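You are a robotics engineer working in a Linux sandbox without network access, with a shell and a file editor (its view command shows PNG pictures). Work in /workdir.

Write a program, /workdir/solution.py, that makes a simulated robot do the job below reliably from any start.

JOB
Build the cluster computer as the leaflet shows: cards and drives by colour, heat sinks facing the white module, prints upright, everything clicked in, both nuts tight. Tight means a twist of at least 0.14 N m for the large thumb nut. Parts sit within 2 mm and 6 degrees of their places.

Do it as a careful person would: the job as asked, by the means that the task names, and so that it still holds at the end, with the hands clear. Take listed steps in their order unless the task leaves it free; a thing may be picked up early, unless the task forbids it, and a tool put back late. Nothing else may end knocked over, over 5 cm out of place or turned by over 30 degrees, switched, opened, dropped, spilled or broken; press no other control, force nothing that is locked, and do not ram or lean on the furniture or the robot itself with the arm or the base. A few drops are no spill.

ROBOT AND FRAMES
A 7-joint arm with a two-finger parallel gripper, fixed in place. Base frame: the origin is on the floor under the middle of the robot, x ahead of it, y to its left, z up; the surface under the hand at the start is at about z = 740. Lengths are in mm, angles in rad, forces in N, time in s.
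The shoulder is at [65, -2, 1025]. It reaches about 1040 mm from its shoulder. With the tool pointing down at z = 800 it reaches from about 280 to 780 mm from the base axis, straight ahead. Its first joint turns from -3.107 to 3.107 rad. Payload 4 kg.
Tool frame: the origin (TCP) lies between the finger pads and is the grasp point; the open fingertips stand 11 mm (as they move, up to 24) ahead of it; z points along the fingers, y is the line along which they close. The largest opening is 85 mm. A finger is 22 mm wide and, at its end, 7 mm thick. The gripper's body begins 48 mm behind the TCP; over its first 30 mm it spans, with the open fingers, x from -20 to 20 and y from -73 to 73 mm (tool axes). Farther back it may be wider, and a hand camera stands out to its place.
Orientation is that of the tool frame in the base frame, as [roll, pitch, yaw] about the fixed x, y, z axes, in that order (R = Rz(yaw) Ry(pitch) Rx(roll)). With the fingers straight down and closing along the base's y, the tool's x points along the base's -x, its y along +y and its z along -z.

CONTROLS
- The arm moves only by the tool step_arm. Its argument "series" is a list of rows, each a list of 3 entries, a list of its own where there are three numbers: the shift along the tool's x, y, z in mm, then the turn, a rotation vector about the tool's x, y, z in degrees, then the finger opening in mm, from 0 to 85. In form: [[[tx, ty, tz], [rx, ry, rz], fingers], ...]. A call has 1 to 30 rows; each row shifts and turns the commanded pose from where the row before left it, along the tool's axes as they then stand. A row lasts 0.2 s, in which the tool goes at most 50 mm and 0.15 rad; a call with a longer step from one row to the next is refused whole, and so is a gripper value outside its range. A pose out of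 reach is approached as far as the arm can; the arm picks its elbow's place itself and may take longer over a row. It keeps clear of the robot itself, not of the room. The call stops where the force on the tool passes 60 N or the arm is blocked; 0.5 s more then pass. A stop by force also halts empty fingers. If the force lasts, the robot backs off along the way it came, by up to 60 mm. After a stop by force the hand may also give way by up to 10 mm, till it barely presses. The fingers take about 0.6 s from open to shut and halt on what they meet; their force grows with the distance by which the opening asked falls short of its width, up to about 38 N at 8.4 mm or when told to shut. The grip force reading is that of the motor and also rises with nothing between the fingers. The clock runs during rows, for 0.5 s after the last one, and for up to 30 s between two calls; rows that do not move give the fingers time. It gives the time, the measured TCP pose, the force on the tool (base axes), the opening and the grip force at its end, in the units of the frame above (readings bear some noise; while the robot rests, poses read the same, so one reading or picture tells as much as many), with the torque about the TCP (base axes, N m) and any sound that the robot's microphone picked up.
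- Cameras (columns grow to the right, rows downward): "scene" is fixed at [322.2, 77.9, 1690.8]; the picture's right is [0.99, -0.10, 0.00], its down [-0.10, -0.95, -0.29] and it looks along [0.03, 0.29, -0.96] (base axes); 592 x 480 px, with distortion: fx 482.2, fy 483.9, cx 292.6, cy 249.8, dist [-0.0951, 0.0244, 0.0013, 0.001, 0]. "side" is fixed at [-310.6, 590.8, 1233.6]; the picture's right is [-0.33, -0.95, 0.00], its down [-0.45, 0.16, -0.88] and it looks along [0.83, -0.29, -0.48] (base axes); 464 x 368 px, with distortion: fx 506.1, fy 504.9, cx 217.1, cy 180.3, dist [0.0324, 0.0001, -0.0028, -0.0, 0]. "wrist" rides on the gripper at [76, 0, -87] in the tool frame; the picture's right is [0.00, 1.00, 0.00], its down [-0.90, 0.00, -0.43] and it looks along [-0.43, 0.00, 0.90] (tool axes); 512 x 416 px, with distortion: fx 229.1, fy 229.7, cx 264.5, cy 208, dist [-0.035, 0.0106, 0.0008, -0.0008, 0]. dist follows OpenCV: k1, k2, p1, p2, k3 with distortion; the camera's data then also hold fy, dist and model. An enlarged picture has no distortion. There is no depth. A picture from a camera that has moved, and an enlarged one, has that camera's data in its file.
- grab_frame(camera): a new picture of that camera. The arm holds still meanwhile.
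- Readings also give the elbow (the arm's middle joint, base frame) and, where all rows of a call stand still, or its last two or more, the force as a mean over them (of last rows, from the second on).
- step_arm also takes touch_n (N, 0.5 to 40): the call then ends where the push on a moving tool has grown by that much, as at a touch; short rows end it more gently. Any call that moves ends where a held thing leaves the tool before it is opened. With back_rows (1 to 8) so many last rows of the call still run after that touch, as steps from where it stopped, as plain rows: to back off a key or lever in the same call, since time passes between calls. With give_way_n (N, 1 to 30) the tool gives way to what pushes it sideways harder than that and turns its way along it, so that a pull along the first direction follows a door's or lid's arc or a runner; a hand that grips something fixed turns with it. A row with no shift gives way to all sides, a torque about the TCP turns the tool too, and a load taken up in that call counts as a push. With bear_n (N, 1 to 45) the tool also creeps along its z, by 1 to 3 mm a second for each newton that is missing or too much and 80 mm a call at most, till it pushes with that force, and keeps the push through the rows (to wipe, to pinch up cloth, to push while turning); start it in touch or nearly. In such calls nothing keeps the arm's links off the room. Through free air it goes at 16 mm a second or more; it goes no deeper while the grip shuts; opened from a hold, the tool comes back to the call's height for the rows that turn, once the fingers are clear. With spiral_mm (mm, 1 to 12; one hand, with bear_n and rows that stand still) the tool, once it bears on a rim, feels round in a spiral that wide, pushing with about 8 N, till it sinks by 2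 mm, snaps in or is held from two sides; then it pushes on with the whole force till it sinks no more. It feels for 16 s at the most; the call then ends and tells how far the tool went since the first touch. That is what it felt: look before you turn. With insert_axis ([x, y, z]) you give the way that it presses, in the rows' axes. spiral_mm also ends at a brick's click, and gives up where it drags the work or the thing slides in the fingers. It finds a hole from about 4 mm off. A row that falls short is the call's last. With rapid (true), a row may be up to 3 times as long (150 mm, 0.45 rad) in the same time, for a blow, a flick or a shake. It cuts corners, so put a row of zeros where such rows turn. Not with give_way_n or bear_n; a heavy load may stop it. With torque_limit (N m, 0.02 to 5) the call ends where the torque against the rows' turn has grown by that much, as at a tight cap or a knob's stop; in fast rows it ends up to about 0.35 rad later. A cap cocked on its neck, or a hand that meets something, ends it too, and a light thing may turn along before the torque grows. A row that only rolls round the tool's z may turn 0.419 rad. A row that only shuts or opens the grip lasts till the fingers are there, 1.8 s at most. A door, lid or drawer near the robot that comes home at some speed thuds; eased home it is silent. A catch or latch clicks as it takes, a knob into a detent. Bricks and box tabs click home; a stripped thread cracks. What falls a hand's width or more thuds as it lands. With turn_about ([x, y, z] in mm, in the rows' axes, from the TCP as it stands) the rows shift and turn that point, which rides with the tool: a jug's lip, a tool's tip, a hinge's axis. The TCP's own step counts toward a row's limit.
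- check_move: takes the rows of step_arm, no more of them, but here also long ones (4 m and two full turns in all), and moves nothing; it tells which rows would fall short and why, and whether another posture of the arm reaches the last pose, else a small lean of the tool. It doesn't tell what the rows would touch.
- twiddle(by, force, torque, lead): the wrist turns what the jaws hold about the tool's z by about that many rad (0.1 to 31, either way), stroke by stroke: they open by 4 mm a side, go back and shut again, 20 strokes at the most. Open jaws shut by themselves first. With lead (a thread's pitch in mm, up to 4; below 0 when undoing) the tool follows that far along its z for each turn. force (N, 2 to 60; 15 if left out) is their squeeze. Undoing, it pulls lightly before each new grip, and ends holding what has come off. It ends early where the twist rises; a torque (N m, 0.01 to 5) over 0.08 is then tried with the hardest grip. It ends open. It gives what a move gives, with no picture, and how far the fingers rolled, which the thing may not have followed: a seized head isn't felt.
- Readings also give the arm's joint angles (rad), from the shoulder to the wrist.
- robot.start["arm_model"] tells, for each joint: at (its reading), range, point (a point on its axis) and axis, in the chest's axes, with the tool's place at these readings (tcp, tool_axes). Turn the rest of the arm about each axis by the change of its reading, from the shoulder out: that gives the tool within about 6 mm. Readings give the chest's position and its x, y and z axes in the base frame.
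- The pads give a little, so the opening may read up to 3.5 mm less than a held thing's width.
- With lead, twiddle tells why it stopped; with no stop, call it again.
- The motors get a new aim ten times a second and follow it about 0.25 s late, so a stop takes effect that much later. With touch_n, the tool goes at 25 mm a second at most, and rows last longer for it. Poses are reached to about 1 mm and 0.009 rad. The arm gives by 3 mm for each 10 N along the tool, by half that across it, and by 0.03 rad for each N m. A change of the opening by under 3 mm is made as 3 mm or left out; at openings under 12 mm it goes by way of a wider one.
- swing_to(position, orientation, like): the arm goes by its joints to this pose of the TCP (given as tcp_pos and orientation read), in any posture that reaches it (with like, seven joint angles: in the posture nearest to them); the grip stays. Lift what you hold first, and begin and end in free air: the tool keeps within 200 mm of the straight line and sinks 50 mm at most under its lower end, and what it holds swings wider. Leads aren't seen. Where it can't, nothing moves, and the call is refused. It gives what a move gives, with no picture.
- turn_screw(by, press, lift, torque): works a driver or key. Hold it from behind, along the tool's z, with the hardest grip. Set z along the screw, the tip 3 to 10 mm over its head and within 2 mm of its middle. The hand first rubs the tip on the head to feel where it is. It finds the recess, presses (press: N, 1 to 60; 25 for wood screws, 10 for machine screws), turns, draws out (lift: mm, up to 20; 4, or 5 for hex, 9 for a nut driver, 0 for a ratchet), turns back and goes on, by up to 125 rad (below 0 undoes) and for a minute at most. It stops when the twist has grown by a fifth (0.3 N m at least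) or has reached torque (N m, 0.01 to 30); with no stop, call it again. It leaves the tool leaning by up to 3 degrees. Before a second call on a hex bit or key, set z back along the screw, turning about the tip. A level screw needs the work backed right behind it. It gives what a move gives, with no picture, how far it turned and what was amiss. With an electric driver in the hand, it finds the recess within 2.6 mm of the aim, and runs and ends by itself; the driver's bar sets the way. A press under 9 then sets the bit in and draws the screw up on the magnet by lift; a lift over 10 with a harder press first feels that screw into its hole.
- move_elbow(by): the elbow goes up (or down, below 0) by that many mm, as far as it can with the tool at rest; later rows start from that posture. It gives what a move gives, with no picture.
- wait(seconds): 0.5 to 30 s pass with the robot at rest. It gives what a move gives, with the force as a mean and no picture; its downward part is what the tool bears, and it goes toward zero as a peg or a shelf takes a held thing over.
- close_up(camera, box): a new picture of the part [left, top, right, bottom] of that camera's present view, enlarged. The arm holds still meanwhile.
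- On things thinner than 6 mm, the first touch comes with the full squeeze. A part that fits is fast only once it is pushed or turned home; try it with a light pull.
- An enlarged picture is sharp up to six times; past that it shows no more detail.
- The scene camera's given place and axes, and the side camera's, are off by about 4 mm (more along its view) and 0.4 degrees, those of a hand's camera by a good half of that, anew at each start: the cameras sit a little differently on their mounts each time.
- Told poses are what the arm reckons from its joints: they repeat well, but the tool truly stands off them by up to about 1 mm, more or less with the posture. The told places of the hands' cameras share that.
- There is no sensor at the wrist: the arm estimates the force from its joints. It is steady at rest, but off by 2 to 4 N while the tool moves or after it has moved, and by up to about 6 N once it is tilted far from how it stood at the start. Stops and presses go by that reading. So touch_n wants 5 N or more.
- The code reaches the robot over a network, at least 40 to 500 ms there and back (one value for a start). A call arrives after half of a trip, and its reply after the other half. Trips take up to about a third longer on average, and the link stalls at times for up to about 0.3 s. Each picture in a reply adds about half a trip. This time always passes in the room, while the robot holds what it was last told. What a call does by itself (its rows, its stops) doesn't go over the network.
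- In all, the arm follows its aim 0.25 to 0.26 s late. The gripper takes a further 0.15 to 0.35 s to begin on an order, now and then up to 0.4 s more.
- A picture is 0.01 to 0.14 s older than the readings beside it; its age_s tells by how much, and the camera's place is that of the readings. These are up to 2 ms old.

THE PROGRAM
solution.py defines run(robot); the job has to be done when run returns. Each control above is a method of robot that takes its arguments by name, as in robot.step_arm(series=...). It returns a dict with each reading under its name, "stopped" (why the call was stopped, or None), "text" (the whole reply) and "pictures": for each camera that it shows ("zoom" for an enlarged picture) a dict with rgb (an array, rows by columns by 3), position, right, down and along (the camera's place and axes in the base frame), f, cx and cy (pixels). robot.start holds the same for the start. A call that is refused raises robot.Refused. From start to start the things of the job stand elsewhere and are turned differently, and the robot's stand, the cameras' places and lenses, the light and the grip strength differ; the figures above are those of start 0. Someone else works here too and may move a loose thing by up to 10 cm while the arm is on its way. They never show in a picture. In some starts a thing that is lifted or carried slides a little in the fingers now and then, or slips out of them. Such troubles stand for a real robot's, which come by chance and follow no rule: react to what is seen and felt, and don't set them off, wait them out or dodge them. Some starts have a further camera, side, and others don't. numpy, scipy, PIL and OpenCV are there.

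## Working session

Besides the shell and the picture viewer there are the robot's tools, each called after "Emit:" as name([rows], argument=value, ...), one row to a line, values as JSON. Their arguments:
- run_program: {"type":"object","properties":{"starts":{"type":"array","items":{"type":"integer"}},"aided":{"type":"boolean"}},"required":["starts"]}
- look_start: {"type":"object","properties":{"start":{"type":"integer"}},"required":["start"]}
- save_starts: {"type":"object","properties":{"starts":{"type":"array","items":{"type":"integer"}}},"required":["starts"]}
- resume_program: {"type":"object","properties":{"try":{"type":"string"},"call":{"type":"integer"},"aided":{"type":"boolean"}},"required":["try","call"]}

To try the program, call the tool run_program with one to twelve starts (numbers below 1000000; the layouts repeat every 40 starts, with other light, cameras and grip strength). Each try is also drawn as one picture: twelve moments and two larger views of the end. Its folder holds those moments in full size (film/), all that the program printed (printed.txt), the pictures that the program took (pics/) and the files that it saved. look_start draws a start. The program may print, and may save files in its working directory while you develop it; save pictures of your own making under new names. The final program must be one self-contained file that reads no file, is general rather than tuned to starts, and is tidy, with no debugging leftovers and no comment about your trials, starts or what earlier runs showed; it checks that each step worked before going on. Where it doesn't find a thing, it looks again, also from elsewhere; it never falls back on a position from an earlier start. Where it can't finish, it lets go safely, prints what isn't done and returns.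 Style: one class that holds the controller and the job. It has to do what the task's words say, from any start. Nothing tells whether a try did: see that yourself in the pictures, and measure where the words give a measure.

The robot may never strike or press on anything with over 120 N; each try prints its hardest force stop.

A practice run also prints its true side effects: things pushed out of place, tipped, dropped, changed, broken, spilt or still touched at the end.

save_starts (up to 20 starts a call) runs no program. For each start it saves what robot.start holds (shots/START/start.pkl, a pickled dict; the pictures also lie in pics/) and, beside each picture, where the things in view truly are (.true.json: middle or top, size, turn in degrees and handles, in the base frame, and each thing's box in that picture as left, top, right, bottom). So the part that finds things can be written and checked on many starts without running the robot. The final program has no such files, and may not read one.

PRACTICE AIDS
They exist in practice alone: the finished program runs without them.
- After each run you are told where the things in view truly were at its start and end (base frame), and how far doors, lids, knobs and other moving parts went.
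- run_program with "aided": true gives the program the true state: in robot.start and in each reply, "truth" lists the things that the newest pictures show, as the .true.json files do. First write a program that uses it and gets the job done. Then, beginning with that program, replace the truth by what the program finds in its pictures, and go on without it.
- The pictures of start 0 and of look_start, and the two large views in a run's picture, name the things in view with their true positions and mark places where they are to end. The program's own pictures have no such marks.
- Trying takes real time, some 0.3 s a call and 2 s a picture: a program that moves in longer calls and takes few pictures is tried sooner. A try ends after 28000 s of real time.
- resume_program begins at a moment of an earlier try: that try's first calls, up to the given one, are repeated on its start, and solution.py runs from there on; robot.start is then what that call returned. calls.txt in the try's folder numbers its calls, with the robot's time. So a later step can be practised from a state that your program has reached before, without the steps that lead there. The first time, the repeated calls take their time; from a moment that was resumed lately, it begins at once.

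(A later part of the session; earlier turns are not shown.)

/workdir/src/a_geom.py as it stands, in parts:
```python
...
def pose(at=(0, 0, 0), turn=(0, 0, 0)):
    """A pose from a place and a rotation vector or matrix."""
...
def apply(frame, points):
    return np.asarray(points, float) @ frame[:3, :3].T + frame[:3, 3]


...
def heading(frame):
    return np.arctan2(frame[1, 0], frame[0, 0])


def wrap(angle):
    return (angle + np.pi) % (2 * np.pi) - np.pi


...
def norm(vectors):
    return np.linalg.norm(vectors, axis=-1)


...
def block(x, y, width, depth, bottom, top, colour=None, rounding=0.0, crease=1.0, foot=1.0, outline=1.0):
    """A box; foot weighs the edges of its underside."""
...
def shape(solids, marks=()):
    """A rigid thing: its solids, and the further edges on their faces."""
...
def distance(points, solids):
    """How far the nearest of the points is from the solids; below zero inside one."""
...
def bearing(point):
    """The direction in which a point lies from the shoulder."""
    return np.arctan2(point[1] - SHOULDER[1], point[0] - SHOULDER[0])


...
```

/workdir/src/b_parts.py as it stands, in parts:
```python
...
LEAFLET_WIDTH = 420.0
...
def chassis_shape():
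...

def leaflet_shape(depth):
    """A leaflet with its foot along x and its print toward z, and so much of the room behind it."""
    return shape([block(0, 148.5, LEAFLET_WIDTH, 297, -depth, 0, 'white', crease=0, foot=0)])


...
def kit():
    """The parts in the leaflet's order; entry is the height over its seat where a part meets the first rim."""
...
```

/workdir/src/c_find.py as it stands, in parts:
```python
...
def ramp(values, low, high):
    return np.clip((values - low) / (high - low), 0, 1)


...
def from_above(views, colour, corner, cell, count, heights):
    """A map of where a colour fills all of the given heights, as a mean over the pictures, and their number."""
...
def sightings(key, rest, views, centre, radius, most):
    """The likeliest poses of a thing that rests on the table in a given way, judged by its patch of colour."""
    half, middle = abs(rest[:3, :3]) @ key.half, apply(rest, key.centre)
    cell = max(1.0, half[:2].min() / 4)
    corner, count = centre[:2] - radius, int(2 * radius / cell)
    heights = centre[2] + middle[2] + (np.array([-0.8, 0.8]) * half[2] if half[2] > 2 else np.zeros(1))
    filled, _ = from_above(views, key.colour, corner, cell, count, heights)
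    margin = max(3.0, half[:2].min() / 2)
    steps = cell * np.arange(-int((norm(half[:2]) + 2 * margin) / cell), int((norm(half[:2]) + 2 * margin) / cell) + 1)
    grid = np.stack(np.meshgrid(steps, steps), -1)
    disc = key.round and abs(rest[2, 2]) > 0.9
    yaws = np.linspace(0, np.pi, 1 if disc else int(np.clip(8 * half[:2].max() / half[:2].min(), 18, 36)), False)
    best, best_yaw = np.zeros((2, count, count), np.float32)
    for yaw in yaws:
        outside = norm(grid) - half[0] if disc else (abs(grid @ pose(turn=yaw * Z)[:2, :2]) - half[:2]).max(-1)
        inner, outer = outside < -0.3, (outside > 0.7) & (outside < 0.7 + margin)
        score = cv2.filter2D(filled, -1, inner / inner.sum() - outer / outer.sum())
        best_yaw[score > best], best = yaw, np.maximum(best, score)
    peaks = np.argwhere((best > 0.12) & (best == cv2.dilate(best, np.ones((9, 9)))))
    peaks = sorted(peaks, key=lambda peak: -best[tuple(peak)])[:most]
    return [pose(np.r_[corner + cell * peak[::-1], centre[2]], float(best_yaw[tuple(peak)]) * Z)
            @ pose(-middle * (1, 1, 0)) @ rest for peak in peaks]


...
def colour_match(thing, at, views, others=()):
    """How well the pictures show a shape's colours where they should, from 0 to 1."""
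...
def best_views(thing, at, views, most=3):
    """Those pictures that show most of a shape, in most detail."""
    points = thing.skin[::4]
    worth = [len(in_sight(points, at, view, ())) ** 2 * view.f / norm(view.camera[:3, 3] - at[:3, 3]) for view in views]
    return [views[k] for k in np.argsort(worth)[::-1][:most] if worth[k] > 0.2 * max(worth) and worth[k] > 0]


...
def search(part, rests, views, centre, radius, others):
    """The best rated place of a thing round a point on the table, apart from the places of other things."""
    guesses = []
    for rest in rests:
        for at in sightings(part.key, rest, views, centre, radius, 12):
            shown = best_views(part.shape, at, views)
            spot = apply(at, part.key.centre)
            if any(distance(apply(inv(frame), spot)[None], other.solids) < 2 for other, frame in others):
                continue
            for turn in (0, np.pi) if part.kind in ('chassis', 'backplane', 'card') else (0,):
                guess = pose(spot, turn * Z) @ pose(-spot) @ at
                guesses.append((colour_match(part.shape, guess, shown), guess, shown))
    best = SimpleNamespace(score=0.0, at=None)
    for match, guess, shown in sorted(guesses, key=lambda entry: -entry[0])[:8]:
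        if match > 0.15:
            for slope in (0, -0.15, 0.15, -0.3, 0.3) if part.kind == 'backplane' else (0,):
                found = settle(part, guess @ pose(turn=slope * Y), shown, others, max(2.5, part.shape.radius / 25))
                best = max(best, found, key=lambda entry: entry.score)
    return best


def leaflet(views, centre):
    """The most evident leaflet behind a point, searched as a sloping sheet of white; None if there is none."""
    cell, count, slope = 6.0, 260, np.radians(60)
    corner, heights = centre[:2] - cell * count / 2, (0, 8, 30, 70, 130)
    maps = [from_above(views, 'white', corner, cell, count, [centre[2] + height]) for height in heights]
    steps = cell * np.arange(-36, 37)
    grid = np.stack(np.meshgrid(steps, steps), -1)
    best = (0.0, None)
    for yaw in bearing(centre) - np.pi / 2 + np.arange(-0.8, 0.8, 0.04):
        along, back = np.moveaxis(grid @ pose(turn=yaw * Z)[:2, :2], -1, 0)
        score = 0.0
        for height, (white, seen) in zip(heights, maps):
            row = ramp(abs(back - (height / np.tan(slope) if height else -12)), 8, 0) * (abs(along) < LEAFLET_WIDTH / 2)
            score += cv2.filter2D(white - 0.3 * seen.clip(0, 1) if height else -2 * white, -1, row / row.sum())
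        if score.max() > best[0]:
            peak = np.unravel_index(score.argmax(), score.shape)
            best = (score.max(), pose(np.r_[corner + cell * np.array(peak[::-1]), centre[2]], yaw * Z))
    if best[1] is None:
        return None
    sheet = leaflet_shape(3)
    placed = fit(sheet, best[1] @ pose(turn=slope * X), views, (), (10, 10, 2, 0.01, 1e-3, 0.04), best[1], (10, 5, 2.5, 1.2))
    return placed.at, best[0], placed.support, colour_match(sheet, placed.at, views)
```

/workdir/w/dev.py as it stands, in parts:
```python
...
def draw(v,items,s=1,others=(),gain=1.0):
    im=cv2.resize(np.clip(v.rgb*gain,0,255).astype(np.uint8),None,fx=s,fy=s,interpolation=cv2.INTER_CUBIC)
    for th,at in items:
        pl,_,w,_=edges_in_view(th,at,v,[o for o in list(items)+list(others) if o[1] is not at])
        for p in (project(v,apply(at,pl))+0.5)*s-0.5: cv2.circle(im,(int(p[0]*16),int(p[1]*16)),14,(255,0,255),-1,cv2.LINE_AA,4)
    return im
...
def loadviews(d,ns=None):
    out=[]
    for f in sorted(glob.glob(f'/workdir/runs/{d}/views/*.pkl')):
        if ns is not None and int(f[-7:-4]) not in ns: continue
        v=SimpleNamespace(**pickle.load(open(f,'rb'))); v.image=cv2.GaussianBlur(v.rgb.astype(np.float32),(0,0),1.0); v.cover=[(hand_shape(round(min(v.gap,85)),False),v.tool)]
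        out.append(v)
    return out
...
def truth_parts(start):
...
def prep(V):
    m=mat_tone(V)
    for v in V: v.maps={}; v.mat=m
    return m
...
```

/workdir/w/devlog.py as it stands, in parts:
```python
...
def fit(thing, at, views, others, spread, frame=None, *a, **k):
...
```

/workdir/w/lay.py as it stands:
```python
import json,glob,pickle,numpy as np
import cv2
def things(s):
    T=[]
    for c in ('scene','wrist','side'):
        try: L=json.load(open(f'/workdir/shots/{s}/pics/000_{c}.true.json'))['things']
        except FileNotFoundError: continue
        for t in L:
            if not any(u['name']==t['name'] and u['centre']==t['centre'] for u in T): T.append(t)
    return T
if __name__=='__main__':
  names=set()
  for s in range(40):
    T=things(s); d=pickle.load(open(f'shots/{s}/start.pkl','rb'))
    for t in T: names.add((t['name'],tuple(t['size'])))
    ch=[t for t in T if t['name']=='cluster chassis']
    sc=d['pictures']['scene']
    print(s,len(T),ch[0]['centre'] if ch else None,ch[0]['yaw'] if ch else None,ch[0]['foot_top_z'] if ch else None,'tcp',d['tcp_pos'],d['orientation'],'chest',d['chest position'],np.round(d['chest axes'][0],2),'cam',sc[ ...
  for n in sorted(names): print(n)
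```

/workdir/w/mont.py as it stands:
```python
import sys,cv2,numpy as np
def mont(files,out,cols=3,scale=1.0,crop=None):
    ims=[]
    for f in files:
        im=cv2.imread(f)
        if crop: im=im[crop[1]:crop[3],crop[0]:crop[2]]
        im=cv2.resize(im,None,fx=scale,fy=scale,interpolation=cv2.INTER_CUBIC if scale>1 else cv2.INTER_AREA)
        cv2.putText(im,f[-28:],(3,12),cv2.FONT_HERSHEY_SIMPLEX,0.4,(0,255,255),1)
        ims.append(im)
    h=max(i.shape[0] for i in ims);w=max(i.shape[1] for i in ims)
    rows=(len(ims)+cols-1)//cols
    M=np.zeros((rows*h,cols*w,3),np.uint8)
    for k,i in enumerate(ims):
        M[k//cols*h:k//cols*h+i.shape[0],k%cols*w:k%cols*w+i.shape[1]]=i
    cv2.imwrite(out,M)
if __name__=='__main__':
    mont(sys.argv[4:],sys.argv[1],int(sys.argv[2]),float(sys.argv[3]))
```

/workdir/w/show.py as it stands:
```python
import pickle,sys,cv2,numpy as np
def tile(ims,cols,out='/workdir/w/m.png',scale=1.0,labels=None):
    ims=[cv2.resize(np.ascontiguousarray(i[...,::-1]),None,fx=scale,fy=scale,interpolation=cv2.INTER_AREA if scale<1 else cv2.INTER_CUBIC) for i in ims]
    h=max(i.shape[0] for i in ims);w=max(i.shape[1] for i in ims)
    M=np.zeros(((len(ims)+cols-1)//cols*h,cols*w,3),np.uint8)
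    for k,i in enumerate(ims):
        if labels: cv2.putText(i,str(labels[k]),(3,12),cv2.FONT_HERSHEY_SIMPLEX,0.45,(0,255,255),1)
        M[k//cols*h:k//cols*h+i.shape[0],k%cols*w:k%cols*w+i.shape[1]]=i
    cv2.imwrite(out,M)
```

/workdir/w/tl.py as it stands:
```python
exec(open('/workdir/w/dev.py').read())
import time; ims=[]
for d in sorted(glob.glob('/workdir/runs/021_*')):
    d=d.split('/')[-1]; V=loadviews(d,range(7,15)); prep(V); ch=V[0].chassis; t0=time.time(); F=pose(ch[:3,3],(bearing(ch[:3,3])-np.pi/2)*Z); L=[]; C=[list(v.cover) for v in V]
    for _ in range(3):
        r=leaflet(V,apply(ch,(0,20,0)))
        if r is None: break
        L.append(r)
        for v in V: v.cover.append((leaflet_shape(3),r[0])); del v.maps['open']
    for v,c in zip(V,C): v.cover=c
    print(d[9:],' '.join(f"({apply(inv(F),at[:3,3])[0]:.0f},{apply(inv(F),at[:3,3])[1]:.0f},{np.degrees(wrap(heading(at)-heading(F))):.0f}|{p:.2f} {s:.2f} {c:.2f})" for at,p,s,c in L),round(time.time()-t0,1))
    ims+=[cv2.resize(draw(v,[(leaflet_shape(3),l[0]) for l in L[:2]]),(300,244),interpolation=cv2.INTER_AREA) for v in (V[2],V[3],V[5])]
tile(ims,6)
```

View /workdir/start0/pics/000_scene.png

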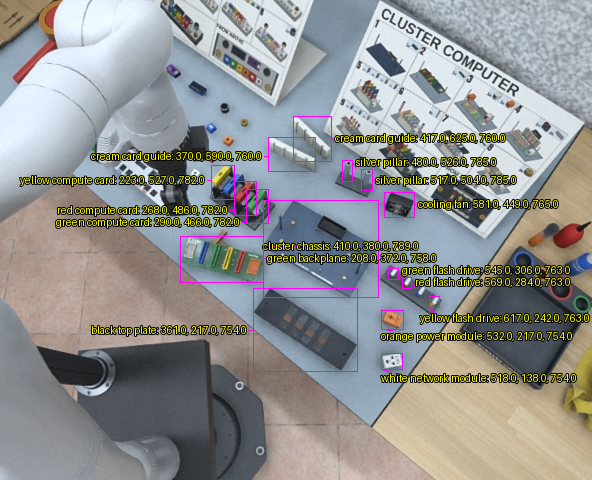

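```bash
cd /workdir && python w/tl.py
```

```text
163 (-137,248,-8|1.96 0.61 0.75) (-456,299,-12|0.78 0.65 0.53) (9,277,-6|0.54 0.62 1.00) 3.0
168 (-4,215,-2|1.87 0.64 0.61) (-365,214,0|1.29 0.51 1.00) (-505,210,1|0.30 0.58 0.64) 3.4
169 (114,228,-12|1.85 0.73 0.94) (-417,347,-17|0.80 0.62 0.67) (452,323,44|0.50 0.55 0.38) 2.9
171 (41,228,-18|1.91 0.70 0.75) (-394,329,-17|0.85 0.42 0.54) (374,298,43|0.64 0.64 0.79) 2.7
174 (89,212,-23|1.90 0.74 0.81) (445,240,34|0.88 0.65 0.66) (445,240,34|0.81 0.60 0.00) 3.2
181 (124,250,-17|2.00 0.80 0.81) (-403,378,-18|0.51 0.56 0.57) (492,312,38|0.48 0.00 0.80) 2.8
182 (43,264,14|1.77 0.69 0.75) (-325,161,-8|0.91 0.40 0.40) (-307,256,-21|0.63 0.53 0.55) 2.7
188 (67,197,-28|1.90 0.71 0.76) (-377,369,-25|0.68 0.61 0.70) (468,189,24|0.63 0.56 0.92) 2.7
189 (5,236,-15|2.00 0.82 0.79) (-495,208,-1|1.28 0.61 0.53) (-447,403,-47|0.34 0.14 0.80) 3.5
192 (-43,246,-6|1.92 0.73 0.80) (-454,256,-7|1.33 0.46 0.59) (-420,-104,-9|0.25 0.50 0.34) 3.4
196 (51,229,-7|2.03 0.69 0.86) (-470,283,-9|1.13 0.57 0.52) (-459,274,-9|0.26 0.62 0.34) 3.4
199 (115,239,-19|2.00 0.81 0.81) (-412,349,-18|0.78 0.75 0.76) (467,293,41|0.56 0.00 0.60) 3.6
```

View /workdir/w/m.png

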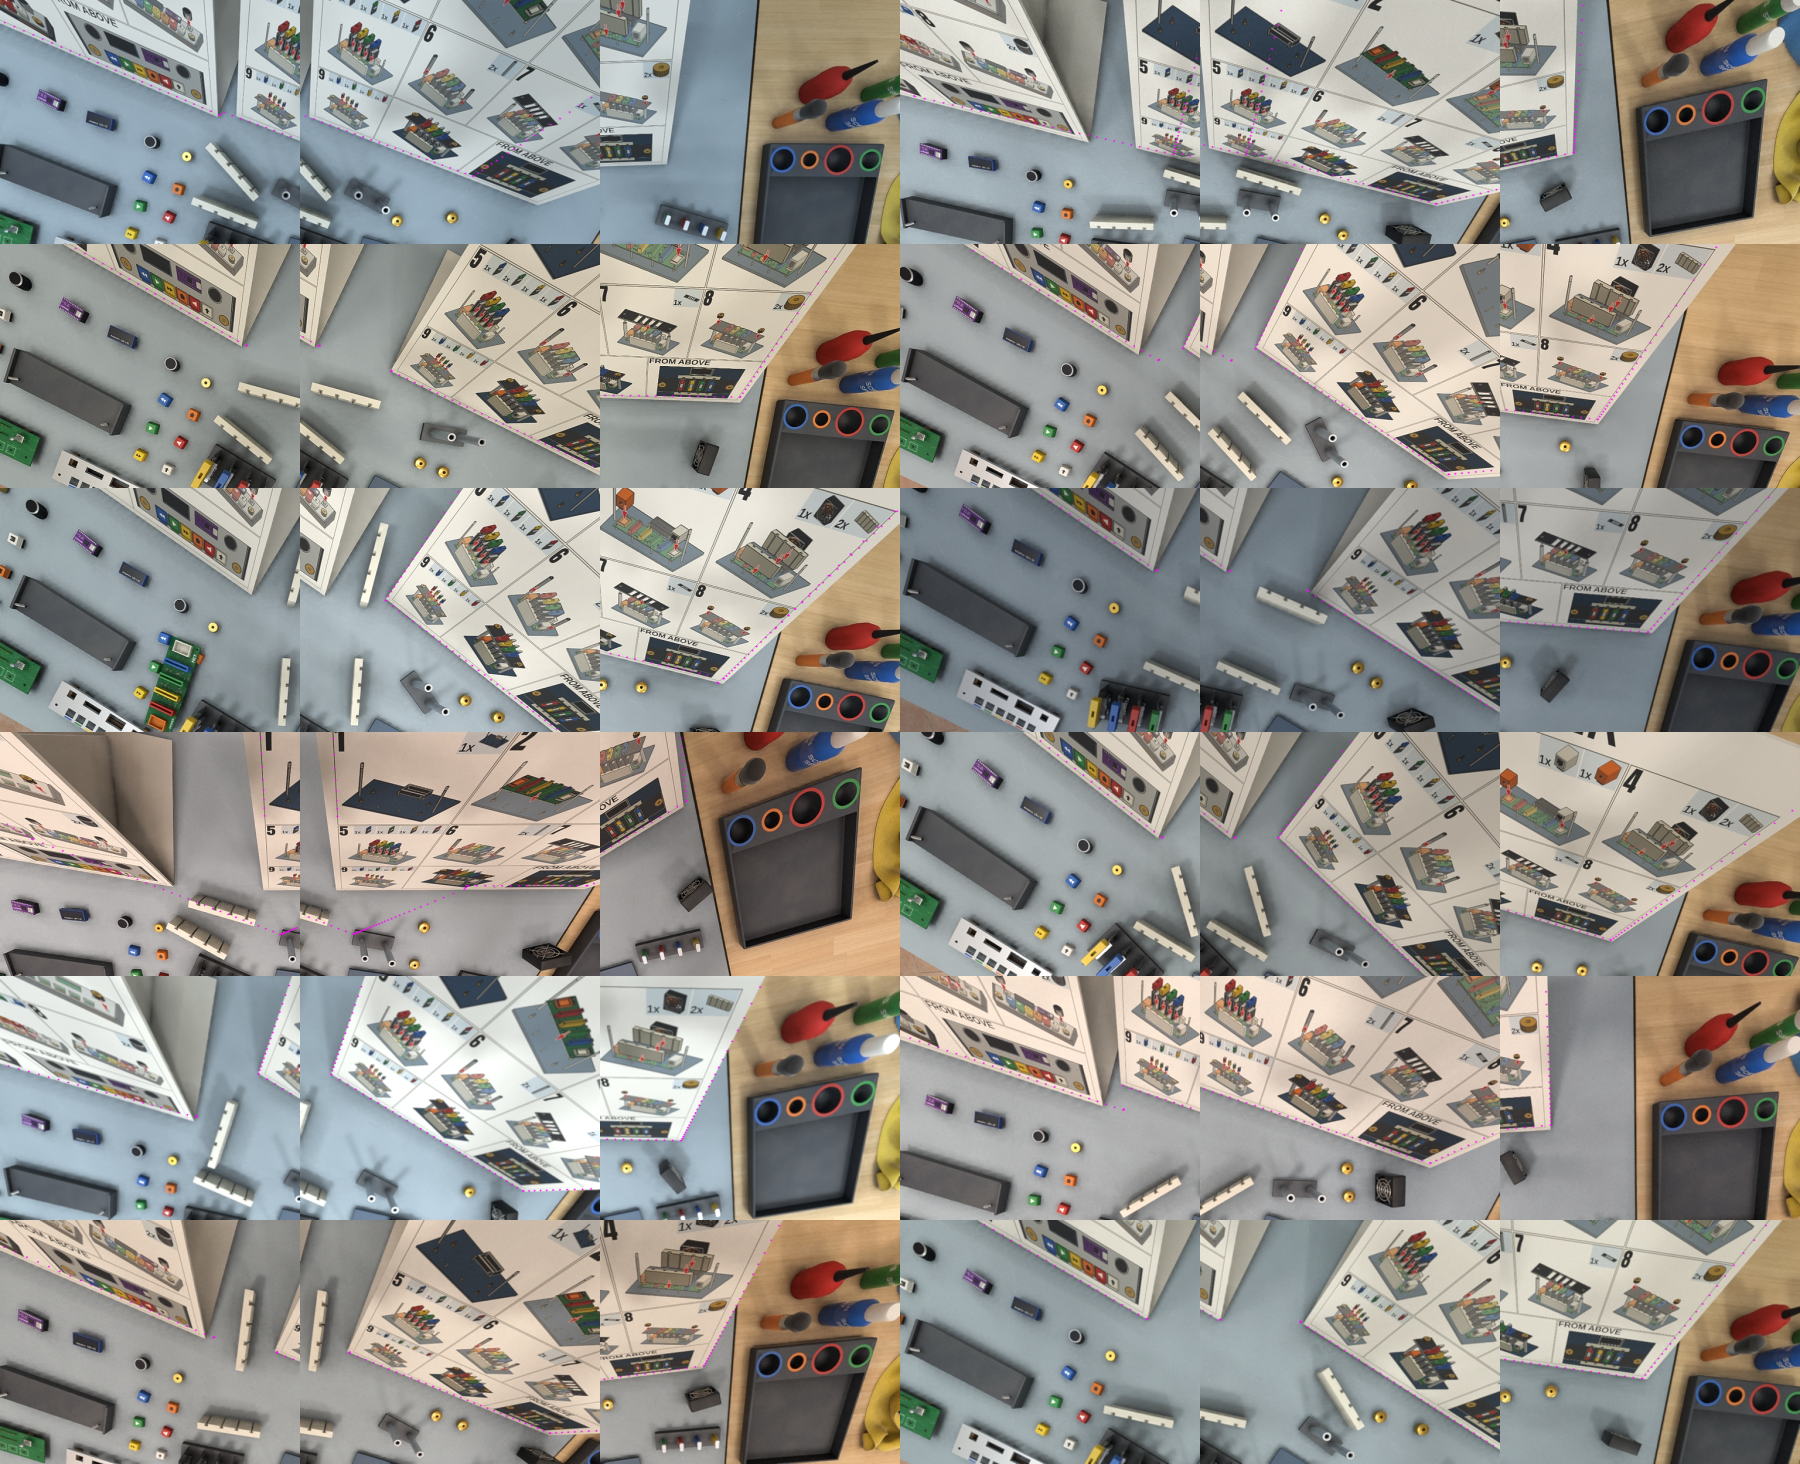

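```bash
cd /workdir && python - <<'E'
s=open('src/c_find.py').read()
i=s.index('def leaflet(views')
s=s[:i]+'''def leaflet(views, centre):
    """The most evident leaflet behind a point, searched as a sloping sheet of white; None if there is none."""
    cell, count, slope = 6.0, 260, np.radians(60)
    corner, heights = centre[:2] - cell * count / 2, (0, 8, 30, 70, 130)
    maps = []
    for height in heights:
        (white, seen), (mat, _) = (from_above(views, colour, corner, cell, count, [centre[2] + height])
                                   for colour in ('white', 'mat'))
        maps.append(white - 0.3 * seen.clip(0, 1) - 2 * mat if height else -2 * white)
    steps = cell * np.arange(-36, 37)
    grid = np.stack(np.meshgrid(steps, steps), -1)
    best, foot = 0.0, None
    for yaw in bearing(centre) - np.pi / 2 + np.arange(-0.8, 0.8, 0.04):
        along, back = np.moveaxis(grid @ pose(turn=yaw * Z)[:2, :2], -1, 0)
        score = 0.0
        for height, evidence in zip(heights, maps):
            row = ramp(abs(back - (height / np.tan(slope) if height else -12)), 8, 0) * (abs(along) < LEAFLET_WIDTH / 2)
            score += cv2.filter2D(evidence, -1, row / row.sum())
        if score.max() > best:
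            peak = np.unravel_index(score.argmax(), score.shape)
            best, foot = score.max(), pose(np.r_[corner + cell * np.array(peak[::-1]), centre[2]], yaw * Z)
    if foot is None:
        return None
    sheet = leaflet_shape(3)
    placed = fit(sheet, foot @ pose(turn=slope * X), views, (), (10, 10, 2, 0.01, 1e-3, 0.04), foot, (10, 5, 2.5, 1.2))
    return placed.at, best, placed.support, colour_match(sheet, placed.at, views)
'''
open('src/c_find.py','w').write(s)
s=open('src/b_parts.py').read()
s=s.replace('''def leaflet_shape(depth):
    """A leaflet with its foot along x and its print toward z, and so much of the room behind it."""
    return shape([block(0, 148.5, LEAFLET_WIDTH, 297, -depth, 0, 'white', crease=0, foot=0)])''','''def leaflet_shape(depth, margin=0.0):
    """A leaflet with its foot along x and its print toward z, and so much of the room behind it."""
    return shape([block(0, 148.5, LEAFLET_WIDTH + 2 * margin, 297 + margin, -depth, 0, 'white', crease=0, foot=0)])''')
open('src/b_parts.py','w').write(s)
s=open('w/tl.py').read()
s=s.replace("v.cover.append((leaflet_shape(3),r[0]))","v.cover.append((leaflet_shape(30,10),r[0]))")
open('w/tl.py','w').write(s)
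E
python w/tl.py
```

```text
163 (-13,229,-8|1.68 0.72 0.81) (-456,301,-12|1.17 0.64 0.53) (728,255,18|0.08 0.24 1.00) 3.1
168 (-7,210,-0|1.62 0.76 0.84) (-501,214,-1|1.18 0.58 0.56) (-442,462,-45|0.24 0.23 0.21) 2.8
169 (111,227,-12|1.67 0.76 0.88) (-422,345,-16|0.77 0.65 0.58) (-356,492,-47|0.14 0.33 0.79) 2.9
171 (41,228,-18|1.74 0.70 0.75) (-426,338,-17|0.80 0.66 0.51) (-353,473,-47|0.09 0.23 0.35) 2.9
174 (89,212,-23|1.64 0.74 0.81) (-399,364,-21|0.73 0.67 0.65) (-332,483,-44|0.11 0.31 0.41) 2.8
181 (124,250,-17|1.84 0.80 0.81) (-408,379,-19|0.50 0.64 0.58) (2,-355,22|0.15 0.00 0.61) 3.1
182 (43,264,14|1.58 0.69 0.75) (-524,161,5|0.85 0.52 0.34) (-469,392,-46|0.56 0.35 0.15) 2.9
188 (67,197,-28|1.72 0.71 0.76) (-382,371,-25|0.63 0.67 0.55) (-384,366,-24|0.11 0.74 0.78) 2.9
189 (4,239,-16|1.79 0.69 0.78) (-496,208,-2|1.26 0.60 0.53) (-470,333,-25|0.23 0.00 0.82) 3.1
192 (-43,246,-6|1.72 0.73 0.80) (-485,259,-7|1.22 0.63 0.98) (706,314,21|0.14 0.41 1.00) 3.0
196 (42,231,-6|1.92 0.72 0.80) (-482,285,-9|1.09 0.63 0.55) (-486,282,-10|0.18 0.63 0.97) 3.1
199 (115,239,-19|1.86 0.81 0.81) (-413,350,-18|0.76 0.75 0.79) (-339,485,-47|0.18 0.19 0.37) 2.9
```

View /workdir/w/m.png

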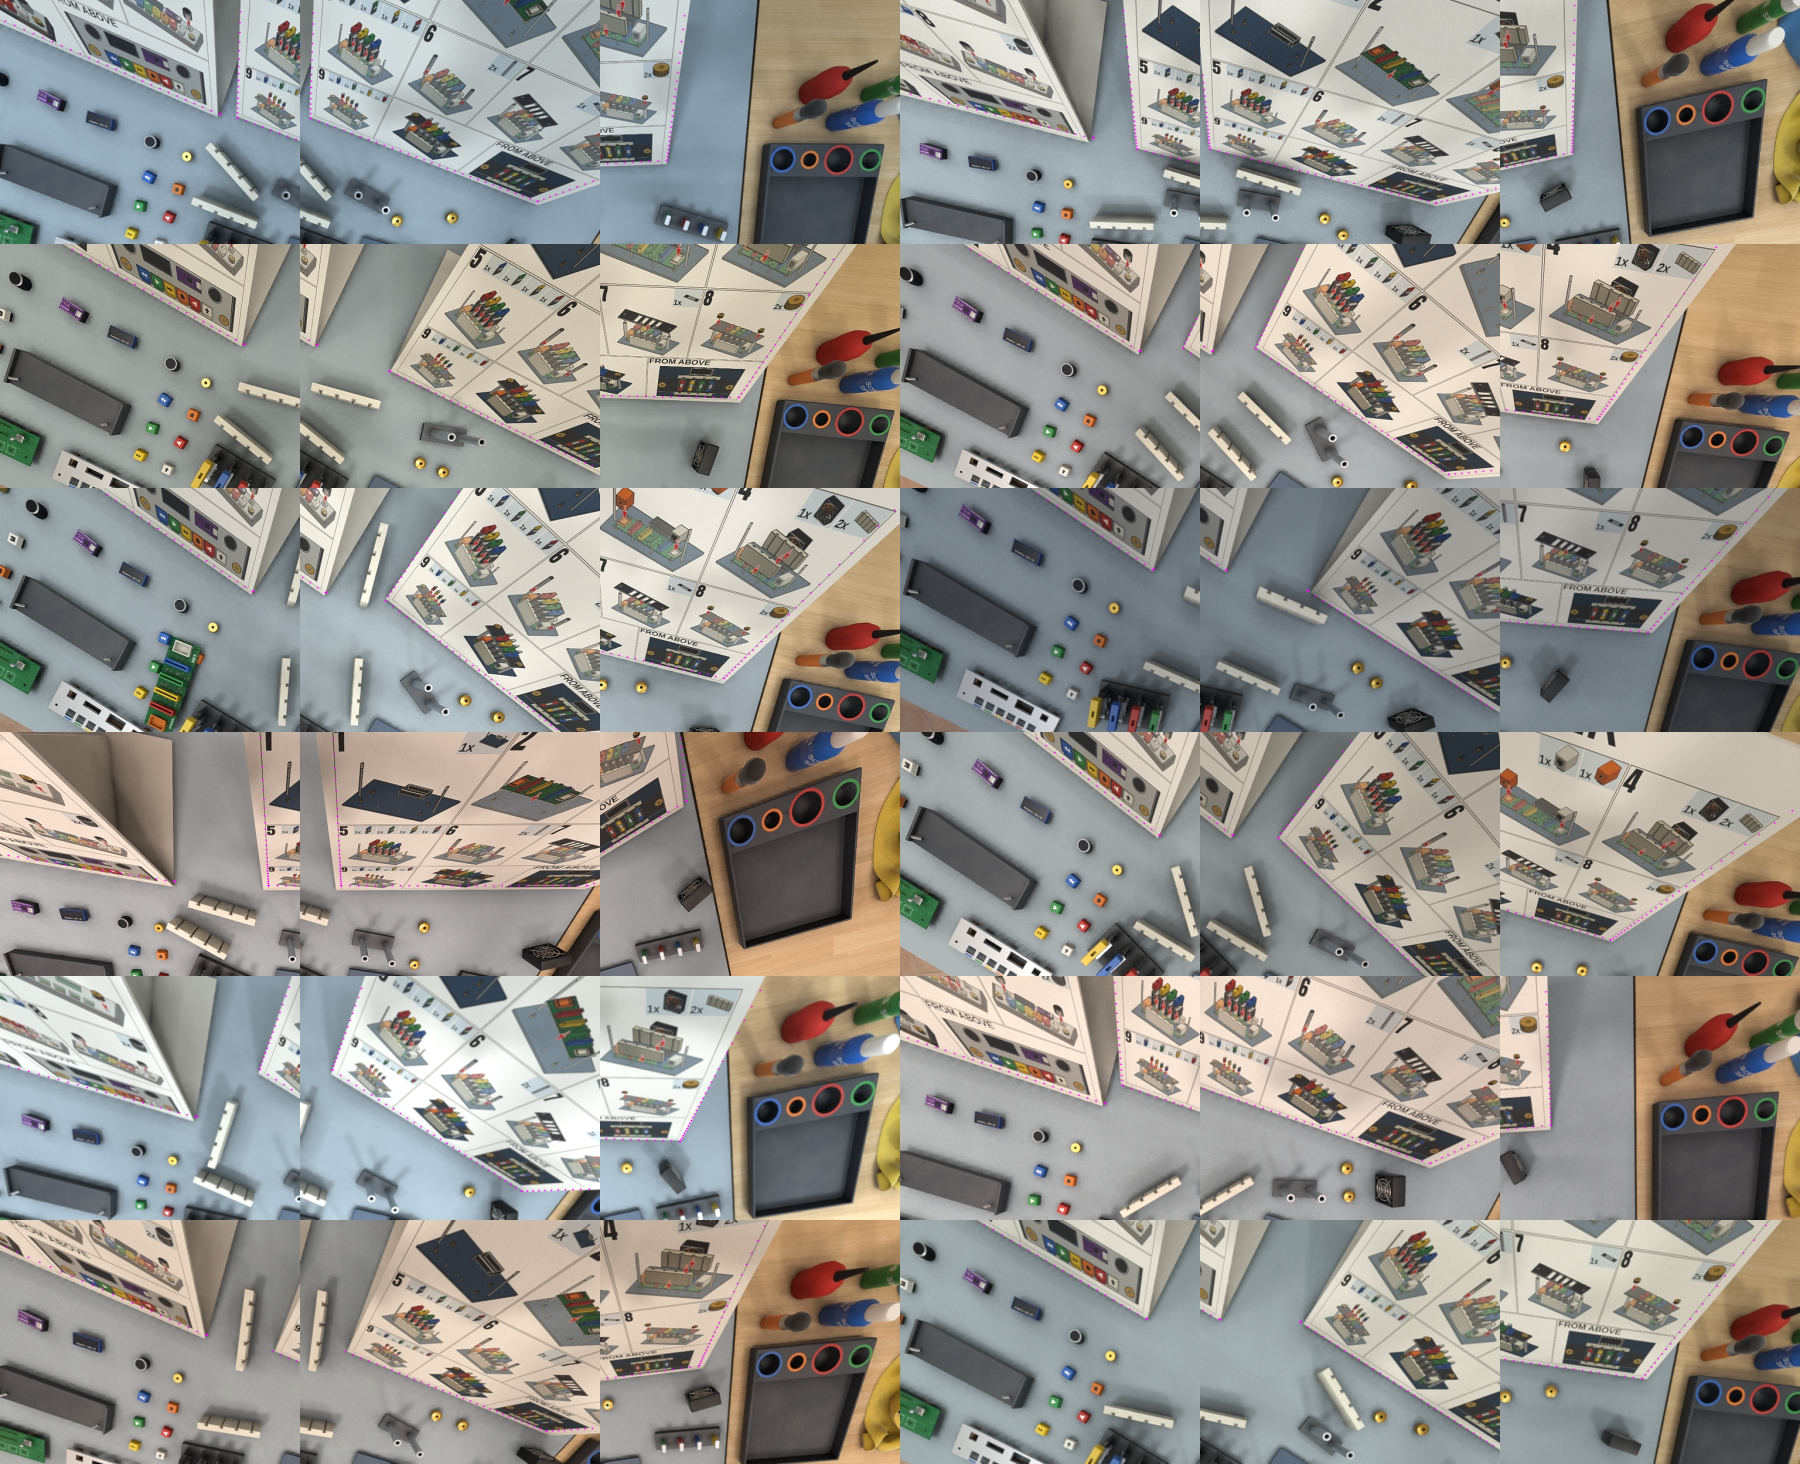

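```bash
cd /workdir && python - <<'E'
s=open('src/c_find.py').read()
i=s.index('    if foot is None:')
s=s[:i]+'''    if foot is None:
        return None
    found = fit(leaflet_shape(3), foot @ pose(turn=slope * X), views, (), (10, 10, 2, 0.01, 1e-3, 0.04), foot,
                (10, 5, 2.5, 1.2))
    return found.at if best * found.support > 0.22 else None


def cover(views, things):
    """Blanks placed shapes out of pictures."""
    for view in views:
        view.cover = view.cover + list(things)
        view.maps.pop('open', None)
'''
s=s.replace("for at in sightings(part.key, rest, views, centre, radius, 12):","for at in sightings(part.key, rest, views, centre, radius, 30):")
s=s.replace("""            shown = best_views(part.shape, at, views)
            spot = apply(at, part.key.centre)
            if any(distance(apply(inv(frame), spot)[None], other.solids) < 2 for other, frame in others):
                continue
""","""            spot = apply(at, part.key.centre)
            if any(distance(apply(inv(frame), spot)[None], other.solids) < 2 for other, frame in others):
                continue
            shown = best_views(part.shape, at, views)
""")
s=s.replace("    peaks = np.argwhere((best > 0.12) & (best == cv2.dilate(best, np.ones((9, 9)))))\n","    peaks = np.argwhere((best > 0.12) & (best == cv2.dilate(best, np.ones((9, 9)))))\n    peaks = peaks[norm(cell * peaks - radius) < radius]\n")
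open('src/c_find.py','w').write(s)
E
cat > w/td.py <<'E'
exec(open('/workdir/w/dev.py').read())
import time
for d in sys.argv[1:]:
    s=int(d.split('start')[1]); V=loadviews(d,range(7,15)); m=prep(V); ch=V[0].chassis; _,T=truth_parts(s); t0=time.time()
    L=[]
    while len(L)<2 and (at:=leaflet(V,apply(ch,(0,20,0)))) is not None:
        L.append((leaflet_shape(60,8),at)); cover(V,L[-1:])
    V2=loadviews(d,range(3,7))
    for v in V2: v.maps={}; v.mat=m
    cover(V2,L); V+=V2
    P=kit(); known=[(chassis_shape(),ch)]+L; out=[]
    for p in sorted(P,key=lambda p:p.kind in('pillar','fan','drive')):
        r=search(p,[pose(p.stand*Z)],V,apply(ch,(0,20,0)),450,known)
        if r.at is None: out.append(f'{p.name}: NONE'); continue
        p.at=r.at; known.append((p.shape,r.at))
        c=[(norm((t.at-r.at)[:2,3]),np.degrees(wrap(heading(r.at)-heading(t.at)))) for t in T if t.name==p.name and t.at is not None]
        e=min(c) if c else None
        bad=e and (e[0]>3 or (p.turns==1 and p.kind!='card' and abs(e[1])>10))
        if bad or r.score<0.56 or not e: out.append(f"{p.name}: {r.support:.2f}/{r.match:.2f} "+(f"e{e[0]:.1f} {e[1]:.0f}°" if e else str(apply(inv(ch),r.at[:3,3])[:2].round()))+(' BAD' if bad else ''))
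    print(d,len(L),' | '.join(out),f'{time.time()-t0:.0f}s',flush=True)
    tile([draw(v,[k for k in known if k not in L] if 0 else known[:1]+known[1+len(L):]) for v in V[:8]],4,out=f'/workdir/w/det{s}.png',scale=0.8)
E
(python w/td.py 021_start{163,168,169,171,174,181,182,188,189} > w/td1.txt 2>&1 &) ; python w/td.py 021_start{192,196,199} 011_start{0,2,5,9,14,15}; sleep 20; cat w/td1.txt
```

```text
021_start192 2 guide: 0.63/0.92 e3.3 0° BAD | red card: 0.36/0.57 e618.5 5° BAD | green card: 0.64/0.67 e3.5 1° BAD | blue card: 0.67/0.63 [-215.  -21.] | nut: 0.46/0.88 [-373.  -43.] | nut: 0.60/0.80 [ 23. 146.] | pillar: 0.44/0.99 e108.4 29° BAD | pillar: 0.42/0.94 e291.1 29° BAD | yellow drive: 0.30/0.32 e605.5 103° BAD | green drive: 0.43/0.62 e1.3 -174° | blue drive: 0.66/0.48 [200.  40.] 20s
021_start196 2 yellow card: 0.47/0.61 e5.7 179° BAD | blue card: 0.71/0.87 [-249.   -3.] | nut: 0.67/0.96 [-385.  -10.] | nut: 0.39/0.86 [293. 164.] | pillar: 0.37/0.92 e363.0 96° BAD | pillar: 0.43/0.64 e430.9 96° BAD | blue drive: 0.71/0.62 [218.  94.] 23s
021_start199 2 blue card: 0.66/0.95 [-220.  -27.] | nut: 0.75/0.94 [ 84. 224.] | nut: 0.65/0.92 [ 10. 203.] | pillar: 0.54/0.96 e391.7 54° BAD | pillar: 0.39/0.98 e378.5 54° BAD | yellow drive: 0.55/0.60 e0.4 -179° | green drive: 0.51/0.29 e1.3 178° | blue drive: 0.64/0.45 [204.  44.] 21s
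011_start0 2 red card: 0.68/0.39 e1.1 179° | yellow card: 0.81/0.35 e0.1 -1° | blue card: 0.75/0.56 [-210.   11.] | nut: 0.65/0.88 [190.  96.] | nut: 0.49/0.91 [-365.   19.] | pillar: 0.58/0.91 e3.1 31° BAD | red drive: 0.71/0.22 e0.9 176° | blue drive: 0.65/0.50 [217.  27.] 24s
011_start2 1 orange module: 0.56/0.78 e434.7 -160° BAD | guide: 0.48/0.84 e133.6 -112° BAD | blue card: 0.69/0.91 [-226.    2.] | nut: 0.61/0.83 [ 75. 132.] | nut: 0.56/0.89 [-373.  -40.] | pillar: 0.50/0.99 e277.2 30° BAD | pillar: 0.44/0.96 e240.0 30° BAD | yellow drive: 0.70/0.40 e1.6 -177° | blue drive: 0.57/0.58 [212.  70.] 26s
011_start5 2 blue card: 0.71/0.80 [-221.  -28.] | nut: 0.75/0.85 [ 27. 118.] | nut: 0.68/0.85 [126. 119.] | yellow drive: 0.68/0.35 e0.7 177° | blue drive: 0.41/0.55 [-143. -146.] 26s
011_start9 2 white module: 0.68/0.64 e515.3 143° BAD | blue card: 0.72/0.91 [-219.   13.] | nut: 0.56/0.91 [-368.  -26.] | nut: 0.53/0.84 [  0. 129.] | red drive: 0.56/0.66 e1.1 171° | yellow drive: 0.73/0.42 e1.1 179° | blue drive: 0.63/0.51 [222.  57.] 21s
011_start14 2 guide: 0.55/0.66 e346.8 57° BAD | blue card: 0.69/0.76 [-232.  -26.] | nut: 0.60/0.95 [ 88. 178.] | nut: 0.51/0.88 [-370.  -29.] | pillar: 0.50/0.93 e316.5 64° BAD | pillar: 0.42/0.92 e406.4 64° BAD | yellow drive: 0.73/0.45 e1.8 179° | blue drive: 0.67/0.59 [225.  25.] 28s
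011_start15 2 blue card: 0.71/0.87 [-233.  -15.] | nut: 0.57/0.95 [-367.  -29.] | nut: 0.36/0.81 [303. 134.] | blue drive: 0.68/0.55 [226.  54.] 25s
021_start163 2 yellow card: 0.50/0.69 e6.6 175° BAD | green card: 0.61/0.65 e3.6 -1° BAD | blue card: 0.71/0.87 [-205.   21.] | nut: 0.59/0.92 [-373.   -1.] | nut: 0.48/0.69 [ 36. 145.] | red drive: 0.65/0.31 e1.8 -174° | green drive: NONE | blue drive: 0.69/0.42 [225.  94.] 21s
021_start168 2 blue card: 0.73/0.80 [-225.   -6.] | nut: 0.67/0.87 [  8. 137.] | nut: 0.63/0.87 [ 52. 114.] | blue drive: 0.70/0.52 [217.  40.] 22s
021_start169 2 blue card: 0.66/0.95 [-220.   12.] | nut: 0.37/0.85 [297. 227.] | nut: 0.37/0.89 [296. 178.] | pillar: 0.63/0.93 e3.0 26° BAD | blue drive: 0.63/0.63 [223.  58.] 21s
021_start171 2 yellow card: 0.64/0.79 e4.1 -0° BAD | blue card: 0.68/0.93 [-232.  -41.] | nut: 0.61/0.94 [-369.  -82.] | nut: 0.55/0.88 [113. 186.] | blue drive: 0.69/0.50 [216.  49.] 23s
021_start174 2 yellow card: 0.55/0.70 e6.3 -5° BAD | blue card: 0.68/0.96 [-233.  -26.] | nut: 0.67/0.94 [ 85. 177.] | nut: 0.58/0.91 [-372.  -31.] | pillar: 0.55/0.95 e1.2 64° | blue drive: 0.67/0.62 [225.  25.] 23s
021_start181 2 blue card: 0.72/0.97 [-238.   11.] | nut: 0.60/0.89 [ 12. 210.] | nut: 0.60/0.93 [-373.  -18.] | pillar: 0.46/0.92 e350.0 75° BAD | green drive: 0.47/0.70 e2.2 178° | blue drive: 0.72/0.73 [198.  52.] 28s
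021_start182 2 white module: 0.59/0.83 e434.5 -61° BAD | orange module: 0.62/0.74 e414.1 -26° BAD | red card: 0.69/0.47 e2.0 1° | blue card: 0.69/0.78 [-223.   30.] | nut: 0.47/0.94 [-374.  -43.] | nut: 0.46/0.71 [288. 102.] | green drive: 0.57/0.52 e1.5 -179° | blue drive: 0.72/0.78 [197.  79.] 24s
021_start188 2 white module: 0.50/0.80 e510.8 59° BAD | orange module: 0.59/0.80 e3.3 -3° BAD | blue card: 0.71/0.90 [235. -19.] | nut: 0.72/0.88 [-172. -103.] | nut: 0.60/0.91 [369.   5.] | pillar: 0.47/0.96 e393.2 34° BAD | green drive: 0.56/0.67 e4.1 176° BAD | blue drive: 0.69/0.49 [-209.   27.] 25s
021_start189 2 backplane: 0.65/0.86 e4.4 0° BAD | orange module: 0.77/0.76 e357.8 102° BAD | red card: 0.70/0.48 e1.0 1° | yellow card: 0.73/0.43 e1.6 -0° | blue card: 0.69/0.55 [-243.   -8.] | nut: 0.74/0.92 [188.  -5.] | nut: 0.63/0.85 [100. 160.] | pillar: 0.43/0.95 e392.8 101° BAD | pillar: 0.34/0.93 e370.1 101° BAD | yellow drive: 0.73/0.45 e1.5 -179° | blue drive: 0.72/0.37 [213.  48.] 25s
```

```bash
cd /workdir && python w/mont.py w/m.png 1 1.0 w/det189.png w/det192.png
```

```text
(no output)
```

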